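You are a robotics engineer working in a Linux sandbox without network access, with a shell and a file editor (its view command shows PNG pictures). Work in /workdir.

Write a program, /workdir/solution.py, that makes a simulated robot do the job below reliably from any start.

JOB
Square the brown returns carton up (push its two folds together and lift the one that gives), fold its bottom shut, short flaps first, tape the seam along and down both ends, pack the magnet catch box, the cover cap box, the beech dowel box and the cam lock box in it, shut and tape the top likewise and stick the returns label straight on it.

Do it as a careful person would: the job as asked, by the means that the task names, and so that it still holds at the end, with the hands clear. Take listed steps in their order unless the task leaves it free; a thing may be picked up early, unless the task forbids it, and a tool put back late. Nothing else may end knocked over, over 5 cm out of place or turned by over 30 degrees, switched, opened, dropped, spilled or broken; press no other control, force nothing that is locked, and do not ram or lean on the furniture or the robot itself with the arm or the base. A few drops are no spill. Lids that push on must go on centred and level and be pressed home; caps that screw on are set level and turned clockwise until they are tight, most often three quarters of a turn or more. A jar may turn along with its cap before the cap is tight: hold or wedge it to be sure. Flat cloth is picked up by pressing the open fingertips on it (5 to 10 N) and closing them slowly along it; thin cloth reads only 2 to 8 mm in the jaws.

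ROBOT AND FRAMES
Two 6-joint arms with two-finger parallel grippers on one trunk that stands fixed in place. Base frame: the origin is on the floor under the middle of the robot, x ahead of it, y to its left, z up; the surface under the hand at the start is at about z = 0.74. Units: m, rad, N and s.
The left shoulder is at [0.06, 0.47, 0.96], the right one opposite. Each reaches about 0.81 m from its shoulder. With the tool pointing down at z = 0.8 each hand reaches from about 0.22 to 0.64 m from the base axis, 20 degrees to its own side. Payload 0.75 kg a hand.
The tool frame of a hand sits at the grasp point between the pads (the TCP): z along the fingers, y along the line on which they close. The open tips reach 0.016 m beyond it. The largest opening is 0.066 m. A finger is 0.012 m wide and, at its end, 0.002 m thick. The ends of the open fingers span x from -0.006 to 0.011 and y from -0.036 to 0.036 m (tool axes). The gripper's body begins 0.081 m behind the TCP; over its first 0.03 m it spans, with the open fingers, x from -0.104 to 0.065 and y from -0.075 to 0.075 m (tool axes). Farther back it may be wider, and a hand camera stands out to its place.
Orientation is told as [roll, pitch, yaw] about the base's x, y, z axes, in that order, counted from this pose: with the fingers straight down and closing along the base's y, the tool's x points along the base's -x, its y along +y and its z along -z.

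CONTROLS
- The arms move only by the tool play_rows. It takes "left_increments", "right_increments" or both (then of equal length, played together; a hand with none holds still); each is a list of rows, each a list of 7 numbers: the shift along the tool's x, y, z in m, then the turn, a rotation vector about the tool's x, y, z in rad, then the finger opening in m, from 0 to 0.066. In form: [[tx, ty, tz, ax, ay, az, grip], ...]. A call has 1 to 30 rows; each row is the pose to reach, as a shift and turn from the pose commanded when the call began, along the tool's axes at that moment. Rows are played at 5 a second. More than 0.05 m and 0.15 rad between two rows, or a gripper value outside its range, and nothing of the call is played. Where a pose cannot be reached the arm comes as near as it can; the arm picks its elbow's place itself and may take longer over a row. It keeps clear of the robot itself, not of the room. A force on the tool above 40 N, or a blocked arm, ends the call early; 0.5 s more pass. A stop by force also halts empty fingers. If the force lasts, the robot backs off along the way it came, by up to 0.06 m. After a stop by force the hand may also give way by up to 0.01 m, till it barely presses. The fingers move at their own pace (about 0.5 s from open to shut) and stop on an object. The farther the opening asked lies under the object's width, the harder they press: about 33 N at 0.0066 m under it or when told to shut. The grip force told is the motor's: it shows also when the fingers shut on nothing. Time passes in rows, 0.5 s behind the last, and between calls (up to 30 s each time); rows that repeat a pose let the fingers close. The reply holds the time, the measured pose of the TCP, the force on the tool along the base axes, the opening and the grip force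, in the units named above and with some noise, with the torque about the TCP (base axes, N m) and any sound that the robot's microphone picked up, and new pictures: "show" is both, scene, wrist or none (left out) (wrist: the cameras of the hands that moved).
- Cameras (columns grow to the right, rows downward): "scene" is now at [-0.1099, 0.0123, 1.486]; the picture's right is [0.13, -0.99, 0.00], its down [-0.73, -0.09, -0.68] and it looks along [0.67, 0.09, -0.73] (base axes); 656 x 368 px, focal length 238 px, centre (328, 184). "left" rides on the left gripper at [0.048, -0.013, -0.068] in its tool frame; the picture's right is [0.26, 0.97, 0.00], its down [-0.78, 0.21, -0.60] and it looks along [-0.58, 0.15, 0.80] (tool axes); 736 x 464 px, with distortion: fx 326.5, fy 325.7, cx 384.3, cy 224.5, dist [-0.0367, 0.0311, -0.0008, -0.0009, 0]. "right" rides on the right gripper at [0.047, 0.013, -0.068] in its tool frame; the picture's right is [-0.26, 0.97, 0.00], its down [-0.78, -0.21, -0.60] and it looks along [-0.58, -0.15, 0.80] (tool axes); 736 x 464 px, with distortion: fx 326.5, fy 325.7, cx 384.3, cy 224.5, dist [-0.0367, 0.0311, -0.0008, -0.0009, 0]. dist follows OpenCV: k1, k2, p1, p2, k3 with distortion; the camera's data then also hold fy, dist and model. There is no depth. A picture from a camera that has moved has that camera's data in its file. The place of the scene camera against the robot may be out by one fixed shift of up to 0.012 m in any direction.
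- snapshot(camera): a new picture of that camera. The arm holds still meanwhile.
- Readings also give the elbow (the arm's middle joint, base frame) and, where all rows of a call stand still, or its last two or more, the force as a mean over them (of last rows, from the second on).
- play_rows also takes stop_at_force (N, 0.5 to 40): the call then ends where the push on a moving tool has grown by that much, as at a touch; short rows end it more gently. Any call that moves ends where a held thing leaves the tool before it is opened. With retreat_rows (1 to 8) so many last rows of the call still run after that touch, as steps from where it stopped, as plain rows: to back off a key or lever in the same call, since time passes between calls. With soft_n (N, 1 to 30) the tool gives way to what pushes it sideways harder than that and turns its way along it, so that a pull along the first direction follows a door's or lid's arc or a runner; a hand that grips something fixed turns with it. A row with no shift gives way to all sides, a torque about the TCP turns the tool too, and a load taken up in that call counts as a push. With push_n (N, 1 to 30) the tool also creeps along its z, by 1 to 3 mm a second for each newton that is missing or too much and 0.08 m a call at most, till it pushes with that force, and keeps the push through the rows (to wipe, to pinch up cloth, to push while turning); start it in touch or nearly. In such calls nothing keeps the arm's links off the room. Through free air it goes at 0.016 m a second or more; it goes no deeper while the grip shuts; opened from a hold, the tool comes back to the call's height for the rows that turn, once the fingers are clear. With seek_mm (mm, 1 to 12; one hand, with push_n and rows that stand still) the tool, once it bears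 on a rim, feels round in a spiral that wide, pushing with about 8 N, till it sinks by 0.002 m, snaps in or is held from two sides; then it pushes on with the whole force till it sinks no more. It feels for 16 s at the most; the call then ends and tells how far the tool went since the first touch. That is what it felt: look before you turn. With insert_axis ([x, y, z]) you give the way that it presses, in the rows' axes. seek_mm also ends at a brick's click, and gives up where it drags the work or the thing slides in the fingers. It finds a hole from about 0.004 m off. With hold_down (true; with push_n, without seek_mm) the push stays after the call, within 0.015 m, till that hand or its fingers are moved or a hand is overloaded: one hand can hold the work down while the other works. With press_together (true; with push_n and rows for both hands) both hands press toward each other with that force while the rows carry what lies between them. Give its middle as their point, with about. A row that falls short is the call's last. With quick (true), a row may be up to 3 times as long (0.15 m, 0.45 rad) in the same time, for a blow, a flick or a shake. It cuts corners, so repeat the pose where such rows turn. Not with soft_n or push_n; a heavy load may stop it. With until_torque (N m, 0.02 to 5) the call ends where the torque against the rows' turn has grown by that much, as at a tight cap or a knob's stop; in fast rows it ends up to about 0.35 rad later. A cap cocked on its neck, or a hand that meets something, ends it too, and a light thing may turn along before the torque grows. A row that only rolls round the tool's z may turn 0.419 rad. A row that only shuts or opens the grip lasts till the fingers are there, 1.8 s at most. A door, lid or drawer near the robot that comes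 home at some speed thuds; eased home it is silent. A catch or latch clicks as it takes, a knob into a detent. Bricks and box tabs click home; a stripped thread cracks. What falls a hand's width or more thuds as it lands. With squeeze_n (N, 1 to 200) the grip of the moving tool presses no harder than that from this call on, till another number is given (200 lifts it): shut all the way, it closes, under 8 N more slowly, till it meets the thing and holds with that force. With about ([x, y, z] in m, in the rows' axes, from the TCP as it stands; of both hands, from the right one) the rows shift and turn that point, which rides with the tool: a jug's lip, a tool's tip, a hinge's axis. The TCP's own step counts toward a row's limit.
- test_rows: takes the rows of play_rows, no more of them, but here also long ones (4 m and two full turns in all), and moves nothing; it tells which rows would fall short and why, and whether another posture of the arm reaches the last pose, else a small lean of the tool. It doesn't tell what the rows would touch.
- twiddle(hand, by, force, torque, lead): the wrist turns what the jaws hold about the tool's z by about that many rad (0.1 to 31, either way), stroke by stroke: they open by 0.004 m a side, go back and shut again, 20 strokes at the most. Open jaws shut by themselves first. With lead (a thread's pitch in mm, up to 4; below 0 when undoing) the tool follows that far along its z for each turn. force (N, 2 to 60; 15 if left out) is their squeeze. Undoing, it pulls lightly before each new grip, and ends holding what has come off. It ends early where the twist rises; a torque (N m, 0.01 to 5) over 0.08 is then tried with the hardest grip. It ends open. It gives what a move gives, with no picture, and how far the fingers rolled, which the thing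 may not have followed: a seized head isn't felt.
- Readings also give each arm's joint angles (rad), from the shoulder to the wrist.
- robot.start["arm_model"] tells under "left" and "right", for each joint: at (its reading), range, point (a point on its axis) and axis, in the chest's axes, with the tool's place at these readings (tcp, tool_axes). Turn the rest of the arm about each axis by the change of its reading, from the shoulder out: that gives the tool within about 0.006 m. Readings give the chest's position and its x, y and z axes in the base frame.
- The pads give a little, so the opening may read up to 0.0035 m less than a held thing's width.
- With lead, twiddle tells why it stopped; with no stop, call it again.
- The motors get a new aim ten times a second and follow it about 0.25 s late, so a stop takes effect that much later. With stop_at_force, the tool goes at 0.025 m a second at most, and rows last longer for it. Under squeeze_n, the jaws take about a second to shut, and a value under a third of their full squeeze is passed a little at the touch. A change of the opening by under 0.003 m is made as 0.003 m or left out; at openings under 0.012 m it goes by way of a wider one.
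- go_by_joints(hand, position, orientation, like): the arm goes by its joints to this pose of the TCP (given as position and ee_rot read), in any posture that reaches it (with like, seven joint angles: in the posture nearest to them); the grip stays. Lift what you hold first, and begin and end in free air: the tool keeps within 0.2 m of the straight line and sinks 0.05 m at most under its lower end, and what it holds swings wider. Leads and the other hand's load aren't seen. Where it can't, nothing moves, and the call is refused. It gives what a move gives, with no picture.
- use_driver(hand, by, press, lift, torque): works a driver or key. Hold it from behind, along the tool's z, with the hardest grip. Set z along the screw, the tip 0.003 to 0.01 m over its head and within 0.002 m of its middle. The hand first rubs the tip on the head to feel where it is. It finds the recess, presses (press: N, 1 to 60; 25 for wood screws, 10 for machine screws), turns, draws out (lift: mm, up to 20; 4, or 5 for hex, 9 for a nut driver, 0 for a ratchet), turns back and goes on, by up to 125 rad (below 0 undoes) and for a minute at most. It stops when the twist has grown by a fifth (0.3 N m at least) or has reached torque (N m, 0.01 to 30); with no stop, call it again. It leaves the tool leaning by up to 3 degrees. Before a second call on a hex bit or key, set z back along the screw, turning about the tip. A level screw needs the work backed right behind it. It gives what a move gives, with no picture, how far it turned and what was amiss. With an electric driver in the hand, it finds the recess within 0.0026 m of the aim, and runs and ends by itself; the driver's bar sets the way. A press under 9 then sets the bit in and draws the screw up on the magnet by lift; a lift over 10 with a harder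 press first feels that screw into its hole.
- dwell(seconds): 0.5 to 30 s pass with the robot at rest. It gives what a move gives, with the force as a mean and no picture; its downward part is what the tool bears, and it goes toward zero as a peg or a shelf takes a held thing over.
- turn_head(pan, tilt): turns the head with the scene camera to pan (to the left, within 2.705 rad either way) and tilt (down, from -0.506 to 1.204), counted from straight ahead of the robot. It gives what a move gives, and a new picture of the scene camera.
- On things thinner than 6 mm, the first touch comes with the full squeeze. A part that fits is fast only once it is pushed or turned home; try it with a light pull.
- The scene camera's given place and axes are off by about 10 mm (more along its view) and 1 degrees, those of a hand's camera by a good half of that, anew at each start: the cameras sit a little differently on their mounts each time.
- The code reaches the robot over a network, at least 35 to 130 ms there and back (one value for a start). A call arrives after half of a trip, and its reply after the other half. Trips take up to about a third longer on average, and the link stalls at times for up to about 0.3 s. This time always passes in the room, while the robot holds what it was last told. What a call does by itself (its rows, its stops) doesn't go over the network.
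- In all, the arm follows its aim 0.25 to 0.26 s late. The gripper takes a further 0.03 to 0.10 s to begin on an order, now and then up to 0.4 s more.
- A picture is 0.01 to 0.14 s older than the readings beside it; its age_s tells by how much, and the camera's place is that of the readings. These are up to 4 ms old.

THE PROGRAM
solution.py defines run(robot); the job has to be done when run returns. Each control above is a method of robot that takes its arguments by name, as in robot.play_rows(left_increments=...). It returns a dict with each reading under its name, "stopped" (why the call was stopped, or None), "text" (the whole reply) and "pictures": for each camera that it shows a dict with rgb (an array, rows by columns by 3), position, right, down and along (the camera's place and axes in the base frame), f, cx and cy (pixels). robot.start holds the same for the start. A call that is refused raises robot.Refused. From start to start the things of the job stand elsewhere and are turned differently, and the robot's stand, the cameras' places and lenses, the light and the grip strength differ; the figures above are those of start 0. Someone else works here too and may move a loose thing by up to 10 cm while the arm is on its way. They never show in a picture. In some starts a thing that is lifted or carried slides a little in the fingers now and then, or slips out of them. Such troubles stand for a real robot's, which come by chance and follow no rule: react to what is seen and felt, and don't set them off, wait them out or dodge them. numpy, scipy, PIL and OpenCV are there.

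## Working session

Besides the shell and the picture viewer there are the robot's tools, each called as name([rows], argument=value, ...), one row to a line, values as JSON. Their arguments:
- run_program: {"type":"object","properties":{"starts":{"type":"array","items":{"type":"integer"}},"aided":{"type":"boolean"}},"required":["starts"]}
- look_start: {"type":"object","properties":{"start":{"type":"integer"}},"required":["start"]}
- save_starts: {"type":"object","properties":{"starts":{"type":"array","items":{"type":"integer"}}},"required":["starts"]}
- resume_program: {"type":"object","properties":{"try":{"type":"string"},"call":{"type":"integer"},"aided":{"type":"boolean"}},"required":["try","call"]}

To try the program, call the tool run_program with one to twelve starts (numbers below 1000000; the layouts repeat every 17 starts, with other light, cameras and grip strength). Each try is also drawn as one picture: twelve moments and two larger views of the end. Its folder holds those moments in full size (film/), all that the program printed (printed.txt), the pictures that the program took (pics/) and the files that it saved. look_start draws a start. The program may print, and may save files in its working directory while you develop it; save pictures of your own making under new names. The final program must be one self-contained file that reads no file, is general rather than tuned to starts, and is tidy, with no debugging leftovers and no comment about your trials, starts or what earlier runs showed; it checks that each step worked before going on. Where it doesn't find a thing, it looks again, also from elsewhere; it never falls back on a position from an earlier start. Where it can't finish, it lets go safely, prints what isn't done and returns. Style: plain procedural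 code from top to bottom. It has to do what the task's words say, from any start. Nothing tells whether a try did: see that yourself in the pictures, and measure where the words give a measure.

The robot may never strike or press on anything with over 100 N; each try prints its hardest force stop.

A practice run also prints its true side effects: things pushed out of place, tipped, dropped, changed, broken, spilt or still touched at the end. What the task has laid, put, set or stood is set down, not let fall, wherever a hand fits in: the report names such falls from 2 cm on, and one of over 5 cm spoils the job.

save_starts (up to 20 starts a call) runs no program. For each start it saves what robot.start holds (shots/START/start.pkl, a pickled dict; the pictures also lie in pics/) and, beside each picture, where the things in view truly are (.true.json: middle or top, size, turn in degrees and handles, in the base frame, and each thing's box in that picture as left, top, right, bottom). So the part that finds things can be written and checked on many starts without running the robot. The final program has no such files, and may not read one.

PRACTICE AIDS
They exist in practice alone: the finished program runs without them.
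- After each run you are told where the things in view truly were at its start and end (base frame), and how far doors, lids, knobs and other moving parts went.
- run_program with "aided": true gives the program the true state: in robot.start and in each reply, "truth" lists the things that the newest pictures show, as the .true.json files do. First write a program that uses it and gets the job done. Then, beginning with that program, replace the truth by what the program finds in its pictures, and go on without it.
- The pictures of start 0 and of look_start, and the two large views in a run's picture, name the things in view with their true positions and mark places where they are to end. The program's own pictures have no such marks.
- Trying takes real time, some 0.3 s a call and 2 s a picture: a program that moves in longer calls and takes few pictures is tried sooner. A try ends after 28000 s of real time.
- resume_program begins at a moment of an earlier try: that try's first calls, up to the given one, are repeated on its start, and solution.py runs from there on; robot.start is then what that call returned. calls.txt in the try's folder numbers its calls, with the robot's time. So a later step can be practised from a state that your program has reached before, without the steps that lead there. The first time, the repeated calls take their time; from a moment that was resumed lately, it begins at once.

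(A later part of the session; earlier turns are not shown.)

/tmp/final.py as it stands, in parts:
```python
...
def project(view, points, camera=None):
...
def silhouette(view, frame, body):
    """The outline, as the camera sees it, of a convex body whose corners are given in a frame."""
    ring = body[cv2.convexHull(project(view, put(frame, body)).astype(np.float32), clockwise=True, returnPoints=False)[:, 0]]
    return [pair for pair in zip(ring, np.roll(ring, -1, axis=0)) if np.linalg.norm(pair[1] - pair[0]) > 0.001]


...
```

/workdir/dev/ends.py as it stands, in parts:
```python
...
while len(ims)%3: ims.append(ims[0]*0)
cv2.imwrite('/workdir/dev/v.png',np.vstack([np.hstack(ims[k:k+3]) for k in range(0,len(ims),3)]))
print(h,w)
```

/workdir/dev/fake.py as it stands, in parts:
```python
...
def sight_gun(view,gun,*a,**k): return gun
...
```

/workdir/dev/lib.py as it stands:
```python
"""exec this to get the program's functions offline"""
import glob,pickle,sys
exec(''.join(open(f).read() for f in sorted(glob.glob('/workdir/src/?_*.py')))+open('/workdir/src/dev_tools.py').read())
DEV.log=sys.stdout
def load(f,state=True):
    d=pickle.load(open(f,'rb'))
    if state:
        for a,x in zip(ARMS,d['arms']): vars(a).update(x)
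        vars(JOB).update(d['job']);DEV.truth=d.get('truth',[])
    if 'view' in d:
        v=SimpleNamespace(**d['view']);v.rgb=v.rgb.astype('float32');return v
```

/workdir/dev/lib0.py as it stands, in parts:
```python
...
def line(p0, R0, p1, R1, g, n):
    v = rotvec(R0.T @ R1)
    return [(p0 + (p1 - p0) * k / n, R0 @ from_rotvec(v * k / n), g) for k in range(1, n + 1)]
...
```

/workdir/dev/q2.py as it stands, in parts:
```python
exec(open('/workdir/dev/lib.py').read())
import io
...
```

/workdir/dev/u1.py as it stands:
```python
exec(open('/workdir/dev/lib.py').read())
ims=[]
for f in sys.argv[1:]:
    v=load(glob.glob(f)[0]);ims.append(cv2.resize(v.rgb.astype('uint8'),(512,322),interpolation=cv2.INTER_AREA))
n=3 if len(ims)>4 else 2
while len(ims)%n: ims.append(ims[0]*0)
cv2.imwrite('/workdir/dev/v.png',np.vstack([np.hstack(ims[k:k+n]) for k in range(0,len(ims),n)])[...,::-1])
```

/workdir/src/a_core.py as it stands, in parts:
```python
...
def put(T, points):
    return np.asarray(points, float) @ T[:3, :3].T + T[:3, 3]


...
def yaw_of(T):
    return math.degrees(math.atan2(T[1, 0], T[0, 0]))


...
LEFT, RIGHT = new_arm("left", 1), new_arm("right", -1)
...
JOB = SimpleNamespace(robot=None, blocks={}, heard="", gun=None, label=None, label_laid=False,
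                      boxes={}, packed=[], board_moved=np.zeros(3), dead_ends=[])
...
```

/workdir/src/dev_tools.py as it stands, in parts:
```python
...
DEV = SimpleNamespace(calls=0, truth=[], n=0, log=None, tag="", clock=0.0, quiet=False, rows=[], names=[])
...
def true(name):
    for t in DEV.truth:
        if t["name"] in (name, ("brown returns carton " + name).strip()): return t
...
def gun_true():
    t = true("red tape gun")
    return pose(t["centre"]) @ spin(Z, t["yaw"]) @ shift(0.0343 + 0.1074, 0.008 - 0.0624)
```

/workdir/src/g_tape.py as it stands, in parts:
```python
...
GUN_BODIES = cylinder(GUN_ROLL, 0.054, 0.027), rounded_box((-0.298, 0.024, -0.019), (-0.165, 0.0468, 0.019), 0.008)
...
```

```bash
cd /workdir && awk '/^== tape_shut /{p=1} /^== turn_on_side/{p=0} p' runs/090_start121/log.txt | grep -v "^    [0-9]* [l] p\|   gun \[" | sed 's/K\[.*phi=[0-9.]*//; s/ r\[[^]]*\]//; s/  */ /g; s/(the readings.*//' | cut -c1-130 | grep -B7 -A3 "TROUBLE" | head -40; echo ....;  awk '/^== tape_shut2 /{p=1} p' runs/090_start121/log.txt | sed 's/K\[.*phi=[0-9.]*//; s/ r\[[^]]*\]//; s/  */ /g; s/(the readings.*//' | cut -c1-130 | grep -B7 -m1 "TROUBLE"; grep "red tape gun\|  gun \[" runs/090_start121/log.txt | head -3; sed -n '/^def close_in/,/^def /p' src/d_find.py
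```

```text
 257 r p[0.547 -0.523 0.824] e[0.0 -1.2 1.5] f[-9 1 1] w50.4 q[-0.1 0.6 1.4 0.0 1.2 -3.0]
 258 r p[0.547 -0.523 0.823] e[0.5 -1.1 1.1] f[-8 1 1] w50.4 q[-0.1 0.6 1.4 0.0 1.2 -3.0]
 v066r_tape_shut t=457 
 260 r p[0.554 -0.523 0.785] e[8.0 -1.5 22.8] f[-4 1 26] w50.2 q[-0.1 0.7 1.4 0.0 1.1 -3.0]
 261 r p[0.555 -0.523 0.784] e[8.7 -1.6 22.3] f[-6 -1 37] w49.9 q[-0.1 0.7 1.4 0.0 1.1 -3.0]
 262 r p[0.556 -0.523 0.785] e[9.8 -1.7 23.3] f[2 -0 4] w50.4 q[-0.1 0.7 1.4 0.0 1.1 -3.0]
 !! stopped in row 1 (right hand): the force on the tool passed its limit at 42 N 
 TROUBLE stopped in row 1 (right hand): the force on the tool passed its limit at 42 N 
 263 r p[0.556 -0.523 0.785] e[0.0 0.2 -0.0] f[1 0 2] w50.4 q[-0.1 0.7 1.4 0.0 1.1 -3.0]
 265 r p[0.555 -0.520 0.871] e[-0.7 2.0 -4.8] f[-0 -0 -5] w50.4 q[-0.1 0.6 1.3 0.0 1.3 -3.0]
 ARRIVE 8.2
--
 276 r p[0.547 -0.522 0.825] e[0.7 -0.3 2.3] f[-8 2 2] w50.4 q[-0.1 0.6 1.4 0.0 1.2 -3.0]
 277 r p[0.547 -0.523 0.824] e[0.5 -1.1 1.4] f[-9 1 0] w50.4 q[-0.1 0.6 1.4 0.0 1.2 -3.0]
 v070r_tape_shut t=498 
 279 r p[0.564 -0.522 0.785] e[7.7 -0.3 22.7] f[-6 0 24] w50.2 q[-0.1 0.7 1.3 0.0 1.1 -3.0]
 280 r p[0.565 -0.522 0.785] e[8.8 -0.4 22.5] f[-6 -1 36] w49.9 q[-0.1 0.7 1.3 0.0 1.1 -3.0]
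 281 r p[0.566 -0.523 0.786] e[9.4 -1.3 23.5] f[2 0 4] w50.4 q[-0.1 0.7 1.3 0.0 1.1 -3.0]
 !! stopped in row 1 (right hand): the force on the tool passed its limit at 41 N 
 TROUBLE stopped in row 1 (right hand): the force on the tool passed its limit at 41 N 
 282 r p[0.566 -0.523 0.786] e[0.0 0.0 0.0] f[0 -0 3] w50.4 q[-0.1 0.7 1.3 0.0 1.1 -3.0]
 284 r p[0.564 -0.521 0.871] e[-1.6 1.0 -4.2] f[0 0 -4] w50.4 q[-0.1 0.6 1.2 0.0 1.3 -3.0]
 ARRIVE 9.1
....
 733 l p[0.317 0.023 0.846] e[1.1 -0.7 -1.3] f[2 -6 26] w65.5 q[1.1 0.6 1.4 -0.1 1.1 -2.6]
 v160s_tape_shut2 t=1349 bb=90 bt=88 fb=90 ft=90 lb=90 lt=92 rb=90
 carton r0 (0.384 -0.029 142.5) skew -2.9 flaps [90 90 90 90] share 0.87 ERR [7.0 0.8] 0.4 skew -2.5
 735 r p[0.547 -0.523 0.822] e[0.5 -1.2 -0.1] f[-8 1 2] w49.9 q[-0.1 0.6 1.4 0.0 1.2 -3.0]
 736 r p[0.547 -0.523 0.822] e[0.6 -1.1 -0.1] f[-7 1 1] w49.9 q[-0.1 0.6 1.4 0.0 1.2 -3.0]
 v161r_tape_shut2 t=1356 
 gun [2.8 -0.2 0.3 -1.2 0.5 168.6] 0.83
 TROUBLE the right arm cannot reach [ 0.549 -0.521 0.838]
    gun [0.8 0.4 -0.9 2.6 -1.7 44.3] 0.95
    gun [-1.0 0.6 -0.1 2.0 2.3 -2.3] 0.84
    gun [8.8 2.1 -0.0 1.5 0.8 -7.2] 0.83
def close_in(arm, thing, hold, sight, stops):
    """Takes the hand to its hold on a thing by way of stops, at each of which it finds the thing anew.

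    The hold and the stops are given in the thing's frame. Gives the thing's pose.
    """
    for stop in stops:
        move(arm, thing @ stop, speed=0.08)
        thing = sight(look(arm), thing)
        if thing is None:
            raise Lost("a thing is no longer where it was seen")
    move(arm, thing @ stops[-1], thing @ hold, speed=0.05)
    settle(arm)
    return thing


def empty_hand(arm):
```

```bash
cd /workdir && cat > /tmp/q.py <<'EOF'
exec(open('/workdir/dev/lib.py').read())
import os
DEV.log=open(os.devnull,'w')
ims=[]
for f in sorted(glob.glob('/workdir/runs/090_start121/v0[67]*r_tape_shut.pkl'))[:4]:
    v=load(f); g=sight_gun(v,JOB.gun,0.3); t=gun_true() if true('red tape gun') else None
    print(f[-24:],'before',JOB.gun[:3,3].round(3),round(yaw_of(JOB.gun),1),'after',None if g is None else (g[:3,3].round(3),round(yaw_of(g),1)),'true',None if t is None else (t[:3,3].round(3),round(yaw_of(t),1)),RIGHT.holds)
    im=v.rgb.astype('uint8').copy()
    for G,c in ((JOB.gun,(0,255,0)),(g,(0,255,255))):
        if G is None: continue
        for b in GUN_BODIES:
            for a,e in silhouette(v,G,b):
                p=project(v,put(G,[a,e])).round().astype(int); cv2.line(im,tuple(map(int,p[0])),tuple(map(int,p[1])),c,1)
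    ims.append(im)
cv2.imwrite('/workdir/dev/v.png',np.vstack([np.hstack(ims[:2]),np.hstack(ims[2:4])])[...,::-1])
EOF
python3 /tmp/q.py; grep "  gun \[" runs/090_start121/log.txt | head -8
```

```text
t121/v066r_tape_shut.pkl before [ 0.713 -0.585  0.768] -9.5 after (array([ 0.712, -0.585,  0.768]), -9.6) true (array([ 0.704, -0.587,  0.769]), -10.0) None
t121/v070r_tape_shut.pkl before [ 0.713 -0.585  0.768] -9.5 after (array([ 0.722, -0.585,  0.768]), -9.9) true (array([ 0.714, -0.587,  0.769]), -10.0) None
t121/v074r_tape_shut.pkl before [ 0.713 -0.585  0.768] -9.5 after (array([ 0.731, -0.585,  0.769]), -9.8) true (array([ 0.723, -0.587,  0.769]), -10.0) None
t121/v075r_tape_shut.pkl before [ 0.731 -0.585  0.769] -9.8 after None true (array([ 0.724, -0.6  ,  0.826]), -14.0) gun
    gun [0.8 0.4 -0.9 2.6 -1.7 44.3] 0.95
    gun [-1.0 0.6 -0.1 2.0 2.3 -2.3] 0.84
    gun [8.8 2.1 -0.0 1.5 0.8 -7.2] 0.83
    gun [17.8 3.7 0.3 -3.8 -0.1 -6.2] 0.76
    gun [6.2 -0.4 3.3 -0.1 25.4 -6.2] 0.62
    gun [0.1 -0.2 -0.1 -0.0 8.2 -5.0] 0.42
    gun [0.0 -0.1 -0.1 -0.1 8.4 -127.0] 0.42
    gun [0.1 -0.1 -0.1 -0.0 8.1 117.2] 0.42
```

View /workdir/dev/v.png

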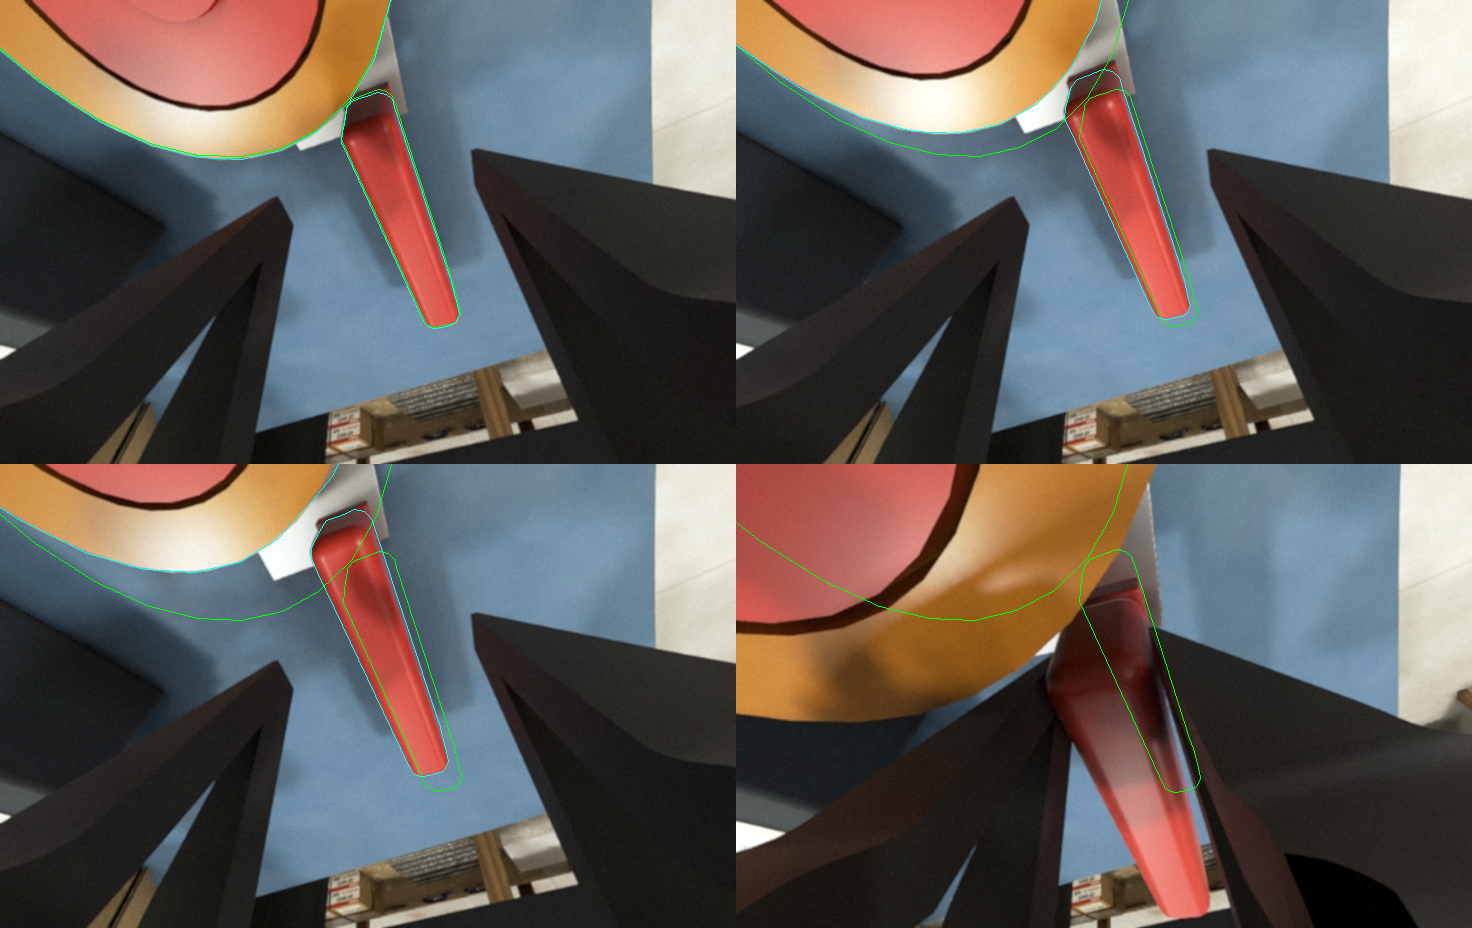

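```bash
cd /workdir && awk '/PLACE open the carton 0.50 \(0.372/{p=1} /^== turn_upside/{p=0} p' runs/090_start141/log.txt | grep -v "^    [0-9]* [lr] p\|sight" | sed 's/x\[.*phi/phi/; s/  */ /g' | cut -c1-130 | tail -32; python3 dev/u1.py 'runs/090_start141/v0*s_phi60*' 'runs/090_start141/v0*s_phi137*' 'runs/090_start141/v0*s_phi90*' 'runs/090_start141/v062s*'
```

```text
 LOW 362.0 [-1.6 -1.0 0.2] [3.6 0.9 0.6]
 UP [1.4 1.1 0.8]
 SPAN 363.4 [-1.9 -0.4 0.1] [3.2 0.8 1.3]
 v047r_c t=374 
 B 10 h 7 shrunk 0.8 [-2.3 -1.0 0.3] [1.7 0.8 1.4] F [-4 10 -1] [8 -8 -3] w46.6
 v048s_b t=375 K[0.363 -0.108 0.747] phi=2.0 
 B 14 h 14 shrunk 0.9 [-1.4 -1.1 0.5] [0.7 0.0 0.7] F [-3 12 -2] [8 -11 -5] w46.9
 v049s_b t=377 K[0.363 -0.109 0.751] phi=4.8 
 B 16 h 25 shrunk 2.3 [-0.5 -2.2 1.2] [0.7 0.4 0.8] F [-5 15 -0] [3 -15 -5] w47.0
 v050s_b t=378 K[0.363 -0.109 0.757] phi=9.7 
 B 18 h 40 shrunk 4.0 [-0.8 -2.6 1.2] [-0.2 1.7 0.7] F [-8 20 -2] [3 -16 -4] w47.0
 v051s_b t=379 K[0.363 -0.108 0.765] phi=15.5 
 B 18 h 56 shrunk 6.5 [-0.4 -3.4 1.7] [-0.3 2.2 2.3] F [-6 16 -2] [3 -15 -2] w46.9
 v052s_b t=380 K[0.363 -0.106 0.773] phi=22.2 
 B 20 h 64 shrunk 10.2 [-1.3 -5.6 3.3] [0.2 2.3 3.0] F [-5 18 -3] [4 -18 0] w47.0
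 v053s_b t=382 K[0.362 -0.106 0.779] phi=27.2 
 A 35 [0.9 -4.2 4.0] [3.4 -2.9 3.0] F [0 3 -6] [2 -13 1] w46.4
 v054s_phi35 t=383 K[0.364 -0.103 0.789] phi=36.4 
 A 60 [0.8 -5.2 4.3] [2.3 -2.1 3.7] F [5 -3 -8] [-7 -12 8] w45.5
 v055s_phi60 t=386 K[0.373 -0.069 0.814] phi=63.2 
 A 85 [3.2 -6.4 9.0] [-2.6 3.9 2.4] F [2 -1 1] [-8 -7 6] w44.8
 v056s_phi85 t=388 K[0.378 -0.026 0.826] phi=93.6 
 A 105 [1.6 -1.7 1.5] [0.1 0.1 3.0] F [4 -2 -6] [7 2 1] w45.4
 v057s_phi105 t=390 K[0.375 -0.026 0.818] phi=98.2 
 A 137 [2.1 5.1 -6.4] [4.4 -5.5 0.8] F [-3 12 -6] [3 -9 6] w45.4
 v058s_phi137 t=392 K[0.379 -0.039 0.877] phi=135.0 
 A 105 [1.7 -1.5 4.1] [-0.8 1.5 0.9] F [-2 0 2] [-7 -6 0] w44.9
 v059s_phi105 t=401 K[0.365 -0.061 0.816] phi=104.8 
 A 90 [1.3 -1.1 4.3] [0.2 1.0 3.3] F [-8 11 12] [-8 -6 0] w44.9
 v060s_phi90 t=402 K[0.366 -0.065 0.817] phi=101.5 
 v061s_square_up t=413 K[0.370 -0.079 0.818] phi=90.3 
 carton r90 (0.374 -0.076 103.2) skew -0.4 flaps [0 -1 0 -1] share 0.87 ERR [4.4 3.6] -0.1 skew 0.3
```

View /workdir/dev/v.png

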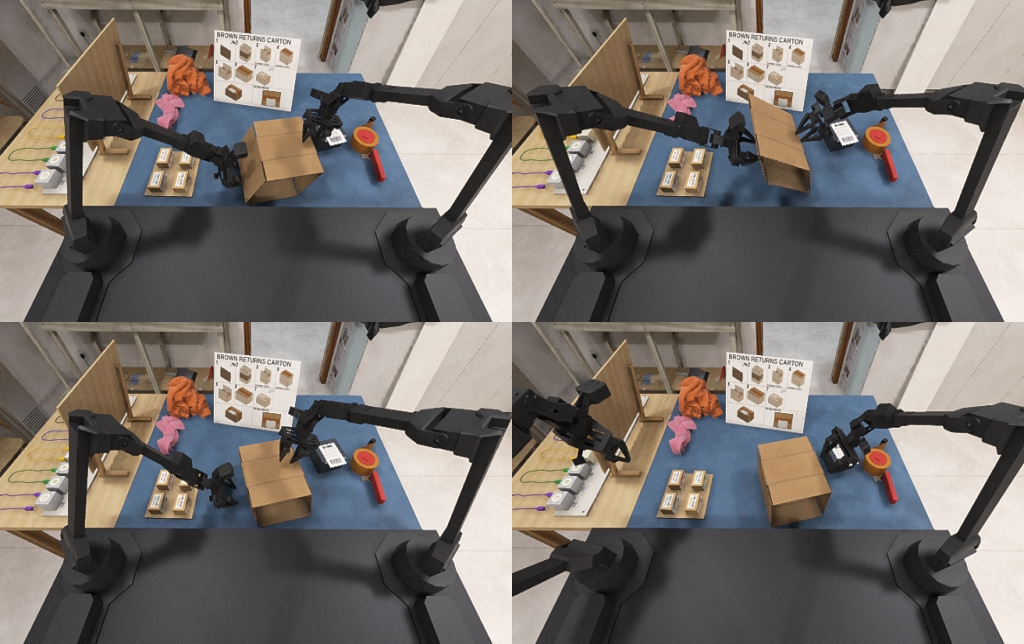

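```bash
cd /workdir; wc -l src/*.py; ls; cat src/j_job.py
```

```text
   417 src/a_core.py
   267 src/b_see.py
   216 src/c_room.py
   178 src/d_find.py
   124 src/dev_tools.py
   433 src/e_fold.py
   114 src/f_flaps.py
   364 src/g_tape.py
   336 src/h_pack.py
   183 src/i_label.py
   302 src/j_job.py
  2934 total
dev
pics
runs
shots
solution.py
src
src_bak_076
src_bak_080
src_bak_081
src_bak_082
src_bak_083
src_bak_087
src_bak_088
src_bak_090
start0


# ---------------------------------------------------------------- places for the work

TURNING, SEALING, PACKING = on_table(0.385, -0.06, 100), on_table(0.38, -0.05, 135), on_table(0.365, -0.01, 133)


def footing(roll):
    """The test that the carton stands clear of other things, and well back from the table's edge."""
    points = carton_points(roll)
    return lambda stand: min(room_for(points, [stand]), (stand[0, 3] - JOB.edge - 0.065) / 0.025)


def turning_test(first_roll, last_roll):
    return lambda stand: plan_turn(stand, first_roll, stand, last_roll)[0]


def sliding_test(roll, other=None):
    """The test that the carton can be slid to another stand, or else swivelled a little."""
    return lambda stand: plan_slide(stand, either(other, stand @ spin(Z, 12)), roll)[0]


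def taping_tests(roll):
    return [footing(roll)] + [lambda stand, plan=plan: plan(rim(stand, roll))[0] for plan in (plan_end_hold, plan_side_hold, plan_taping)]


def sealing_tests(roll):
    return taping_tests(roll) + [lambda stand: plan_short_folds(rim(stand, roll))[0],
                                 lambda stand: plan_long_folds(rim(stand, roll), -30 * (roll == UPRIGHT))[0]]


def labelling_tests():
    return [footing(UPRIGHT), lambda stand: max(labelling_merit(roll, stand) for roll in (90, -90))]


def packing_tests():
    """With its flaps spread the carton is awkward to swivel, so it is packed at about the heading at which it is shut."""
    return ([lambda stand: (32 - abs(wrap(yaw_of(stand) - yaw_of(SEALING)))) / 20,
             footing(UPRIGHT), lambda stand: plan_spreading(rim(stand, UPRIGHT))[0]]
            + [lambda stand, slot=slot: plan_packing(stand, slot)[0] for slot in SLOTS[len(JOB.packed):]]
            + [lambda stand, name=name: plan_picking(name, stand)[0] for name in BOX_INKS if name not in JOB.packed]
            + [lambda stand, side=side: plan_closing_up(stand, side)[0] for side in (1, -1)])


def ways_aside():
    """The edges and lengths by which the board can be pushed to the left, onto free table, and back again."""
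    view, edges, found = find_board(), board_edges(), []
    eye = view.camera[:3, 3]
    for edge, opposite in zip(edges, edges[2:] + edges[:2]):
        for length in (0.07, 0.055, 0.035) * int(edge[1, 0] > 0.4):
            ahead = put(edge, corners((0.21, -0.1, 0), (0.2 + length, 0.1, 0), 12)[::12])
            free = (sample(hue(view), project(view, ahead)) < 0.2) | (first_hit(eye, ahead - eye, robot_blocks()[1:]) < 1)
            move_by = pose(length * edge[:3, 0])
            imagine_board(move_by)
            back = plan_board_shove(move_by @ opposite, length)[0] > 0.1 or length < 0.04
            imagine_board(inverse(move_by))
            if free.mean() > 0.85 and ahead[:, 0].min() > JOB.edge and back and plan_board_shove(edge, length)[0] > 0.05:
                found.append((edge, length))
                break
    return found


def place_for(preferred, tests, what):
    """The best place for the carton. The board is pushed aside for a while if that makes a poor place a good deal better."""
    def score_after(way):
        move_by = pose(way[1] * way[0][:3, 0])
        imagine_board(move_by)
        better = best_place(preferred, tests)[0]
        imagine_board(inverse(move_by))
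        log("   PLACE", what, "%.2f" % score, "aside", fmt(move_by[:2, 3], 1000, 0), "%.2f" % better)  #D
        return better, way

    score, place = best_place(preferred, tests)
    if score < 0.28 and np.linalg.norm(JOB.board_moved) < 0.02:
        better, way = max(map(score_after, ways_aside()), key=lambda each: each[0], default=(-1, None))
        if better > max(score, 0) + 0.1:
            shove_board(*way)
            score, place = best_place(preferred, tests)
    log("   PLACE", what, "%.2f" % score, "" if place is None else "(%.3f %.3f %.0f)" % (*place[:2, 3], yaw_of(place)))  #D
    if place is None:
        raise Trouble(f"there is no room to {what}")
    return place


def bring_nearer(goal):
    """Slides the carton to a place, or part of the way."""
    direct = plan_slide(JOB.stand, goal, JOB.roll)[0]
    if direct < 0.1:
        legs = [lambda stand: plan_slide(JOB.stand, stand, JOB.roll)[0], sliding_test(JOB.roll, goal)]
        score, halfway = best_place(blend(JOB.stand, goal, 0.5), [footing(JOB.roll)] + legs)
        if score > max(direct, 0):
            slide_carton(halfway)
        elif direct <= 0:
            return shove_carton(goal)
    slide_carton(goal)


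def make_ready(preferred, tests, what, enough=0.15):
    """Brings the carton to where it passes the tests, unless it does so where it stands."""
    for _ in range(4):
        score = min(test(JOB.stand) for test in tests)
        log("   ready", what, "%.2f" % score)  #D
        if score > enough:
            return
        goal = place_for(preferred, tests, what)
        if score > 0 and min(test(goal) for test in tests) < score + 0.1:
            return
        bring_nearer(goal)


# ---------------------------------------------------------------- the job

def look_round():
    """Finds all the things, so as to keep clear of them."""
    find_board()
    survey_boxes(list(BOX_INKS), JOB.board[:3, 3])
    park(LEFT)
    find_label()
    find_gun()
    JOB.gun_home = JOB.gun
    park(RIGHT)


def make_room():
    """Makes sure, while the table is still clear, that there will be a place to pack the carton."""
    JOB.skew, JOB.flaps = 0.0, np.zeros((2, 4))
    place_for(PACKING, packing_tests(), "pack the carton")


def put_board_back():
    for _ in range(4):
        if np.linalg.norm(JOB.board_moved) < 0.018:
            return
        find_board()
        edge = min(board_edges(), key=lambda edge: edge[:3, 0] @ JOB.board_moved)
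        shove_board(edge, -edge[:3, 0] @ JOB.board_moved)
    raise Trouble("the board does not go back to its place")


def lying_flat():
    """The flat carton's pose, with room for the fingers at its folds; None if it does not lie flat."""
    flat = see_flat()
    for enough in (0.15, 0.02, 0.02):
        if flat is None or plan_breaking(flat)[0] > enough:
            break
        tests = [lambda goal: room_for(FLAT_POINTS, [goal]) + 0.5, lambda goal: plan_breaking(goal)[0],
                 lambda goal: plan_dragging(flat, goal)[0]]
        drag_flat(flat, place_for(flat, tests, "get at the carton's folds"))
        flat = see_flat()
    return flat


def square_up():
    flat = lying_flat()
    if flat is not None:
        JOB.skew, JOB.flaps = 0.0, np.zeros((2, 4))
        JOB.blocks.pop("carton", None)
        tests = [footing(LYING), lambda stand: plan_opening(flat, stand @ spin(Z, -90))[0], turning_test(LYING, UPSIDE_DOWN)]
        goal = place_for(blend(flat @ spin(Z, 90), TURNING, 0.7), tests, "open the carton") @ spin(Z, -90)
        note_carton(flat @ spin(Z, 90), LYING)
        del JOB.blocks["carton"]
        open_past_square(break_open(flat), goal, SQUARING)
        park(LEFT, RIGHT)
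    see_carton(others=[(LYING, skew) for skew in (-20, -40, -60)])
    if abs(JOB.skew) > 8:
        raise Trouble("the carton does not stay square")


def turn_over(roll, *later_tests):
    """Gives the carton a quarter turn, to a place that suits what comes later."""
    first = JOB.roll
    if first != roll % 360:
        make_ready(TURNING, [footing(first), turning_test(first, roll)], "turn the carton")
        tests = [footing(roll), lambda goal: plan_turn(JOB.stand, first, goal, roll)[0], *later_tests]
        turn_carton(place_for(TURNING, tests, "turn the carton"), roll)


def turn_upside_down():
    turn_over(UPSIDE_DOWN, sliding_test(UPSIDE_DOWN))


def fold_shut():
    """The long flaps do not go down unless the short ones have stayed level."""
    tests, points = sealing_tests(JOB.roll), carton_points(JOB.roll)
    if JOB.packed:
        tests.append(lambda stand: distance(put(stand, points), board_blocks(pose(-JOB.board_moved) @ JOB.board)) / 0.015 + 0.5)
    for _ in range(3):
        make_ready(SEALING, tests, "shut the carton")
        if upper_flaps()[LONG].max() < 20:
            fold_short_flaps()
        fold_long_flaps()
        if upper_flaps()[LONG].min() > 30:
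            return
    raise Trouble("the long flaps do not fold down")


def tape_shut():
    make_ready(SEALING, taping_tests(JOB.roll)[1:], "tape the carton", 0.02)
    tape_seam()


def turn_on_side():
    turn_over(270, turning_test(270, 360), sliding_test(UPRIGHT))


def turn_upright():
    turn_over(360, sliding_test(UPRIGHT))


def open_top():
    make_ready(PACKING, packing_tests(), "pack the carton")
    spread_long_flaps()
    if upper_flaps()[LONG].max() > -15:
        raise Trouble("the long flaps do not stay spread")


def pack_boxes():
    survey_boxes([name for name in BOX_INKS if name not in JOB.packed], JOB.board[:3, 3])
    for name in BOX_INKS:
        if name not in JOB.packed:
            slot = SLOTS[len(JOB.packed)]
            if min(plan_picking(name, JOB.stand)[0], plan_packing(JOB.stand, slot)[0]) <= 0:
                make_ready(PACKING, packing_tests(), "pack the carton")
            pack_box(name, slot)


def stick_label():
    if not JOB.label_laid:
        if not RIGHT.holds:
            find_label()
            make_ready(SEALING, labelling_tests(), "label the carton", 0.02)
            take_label()
        lay_label()


STEPS = [(calibrate, "finding the carton"), (look_round, "finding the other things"),
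         (make_room, "making room"), (square_up, "squaring the carton up"),
         (turn_upside_down, "turning it upside down"), (fold_shut, "folding the bottom shut"),
         (tape_shut, "taping the bottom"), (tidy_gun, "laying the tape gun down"),
         (turn_on_side, "turning it on its side"), (turn_upright, "turning it upright"),
         (open_top, "opening the top"), (pack_boxes, "packing the boxes"), (close_up_boxes, "pushing the boxes together"),
         (fold_shut, "folding the top shut"), (tape_shut, "taping the top"), (tidy_gun, "putting the tape gun back"),
         (stick_label, "sticking the label on"),
         (press_label, "pressing the label down"), (put_board_back, "putting the board back")]


def back_off():
    """Draws the hands back from whatever they touch, puts a box or the gun back, and parks the arms."""
    for arm in ARMS:
        relax(arm)
        if arm.holds != "label" and arm.width < 0.01:
            empty_hand(arm)
    with suppress(Trouble):
        glide(*((arm, [arm.goal] * 2) for arm in ARMS))
    for arm in ARMS:
        with suppress(Trouble):
            move(arm, raised(arm.goal @ shift(z=-0.02), 0.01), raised(arm.goal @ shift(z=-0.04), 0.05), speed=0.05)
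    for arm, put_back in ((LEFT, put_box_back), (RIGHT, put_gun_back)):
        for rise in (0.05, 0.08, 0.0):
            try:
                if arm.holds not in (None, "label"):
                    put_back()
                park(arm)
                break
            except Lost:
                empty_hand(arm)
            except Trouble:
                with suppress(Trouble):
                    move(arm, raised(arm.goal, rise), speed=0.05) if rise else go_by_joints(arm, best_posture(arm, [parked(arm)])[1])
        if arm.holds not in (None, "label"):
            raise Trouble(f"the {arm.holds} cannot be set down")


def persist(step):
    """Tries a step up to four times, each time from parked arms and with a new look at the carton."""
    JOB.dead_ends = []
    for tries_left in (3, 2, 1, 0):
        try:
            if tries_left < 3 and "carton" in JOB.blocks:
                see_carton(12)
            return step()
        except Trouble as why:
            log("   TROUBLE", why)  #D
            back_off()
            if not tries_left:
                raise


def run(robot):
    steps = list(STEPS)
    try:
        begin(robot)
        while steps:
            persist(steps[0][0])
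            steps.pop(0)
    except Trouble as why:
        print(f"Stopped, as {why}. Not done: {', '.join(what for _, what in steps)}.")
        with suppress(Trouble):
            if RIGHT.holds == "label":
                put_label_back()
            park(LEFT, RIGHT)
            put_board_back()
```

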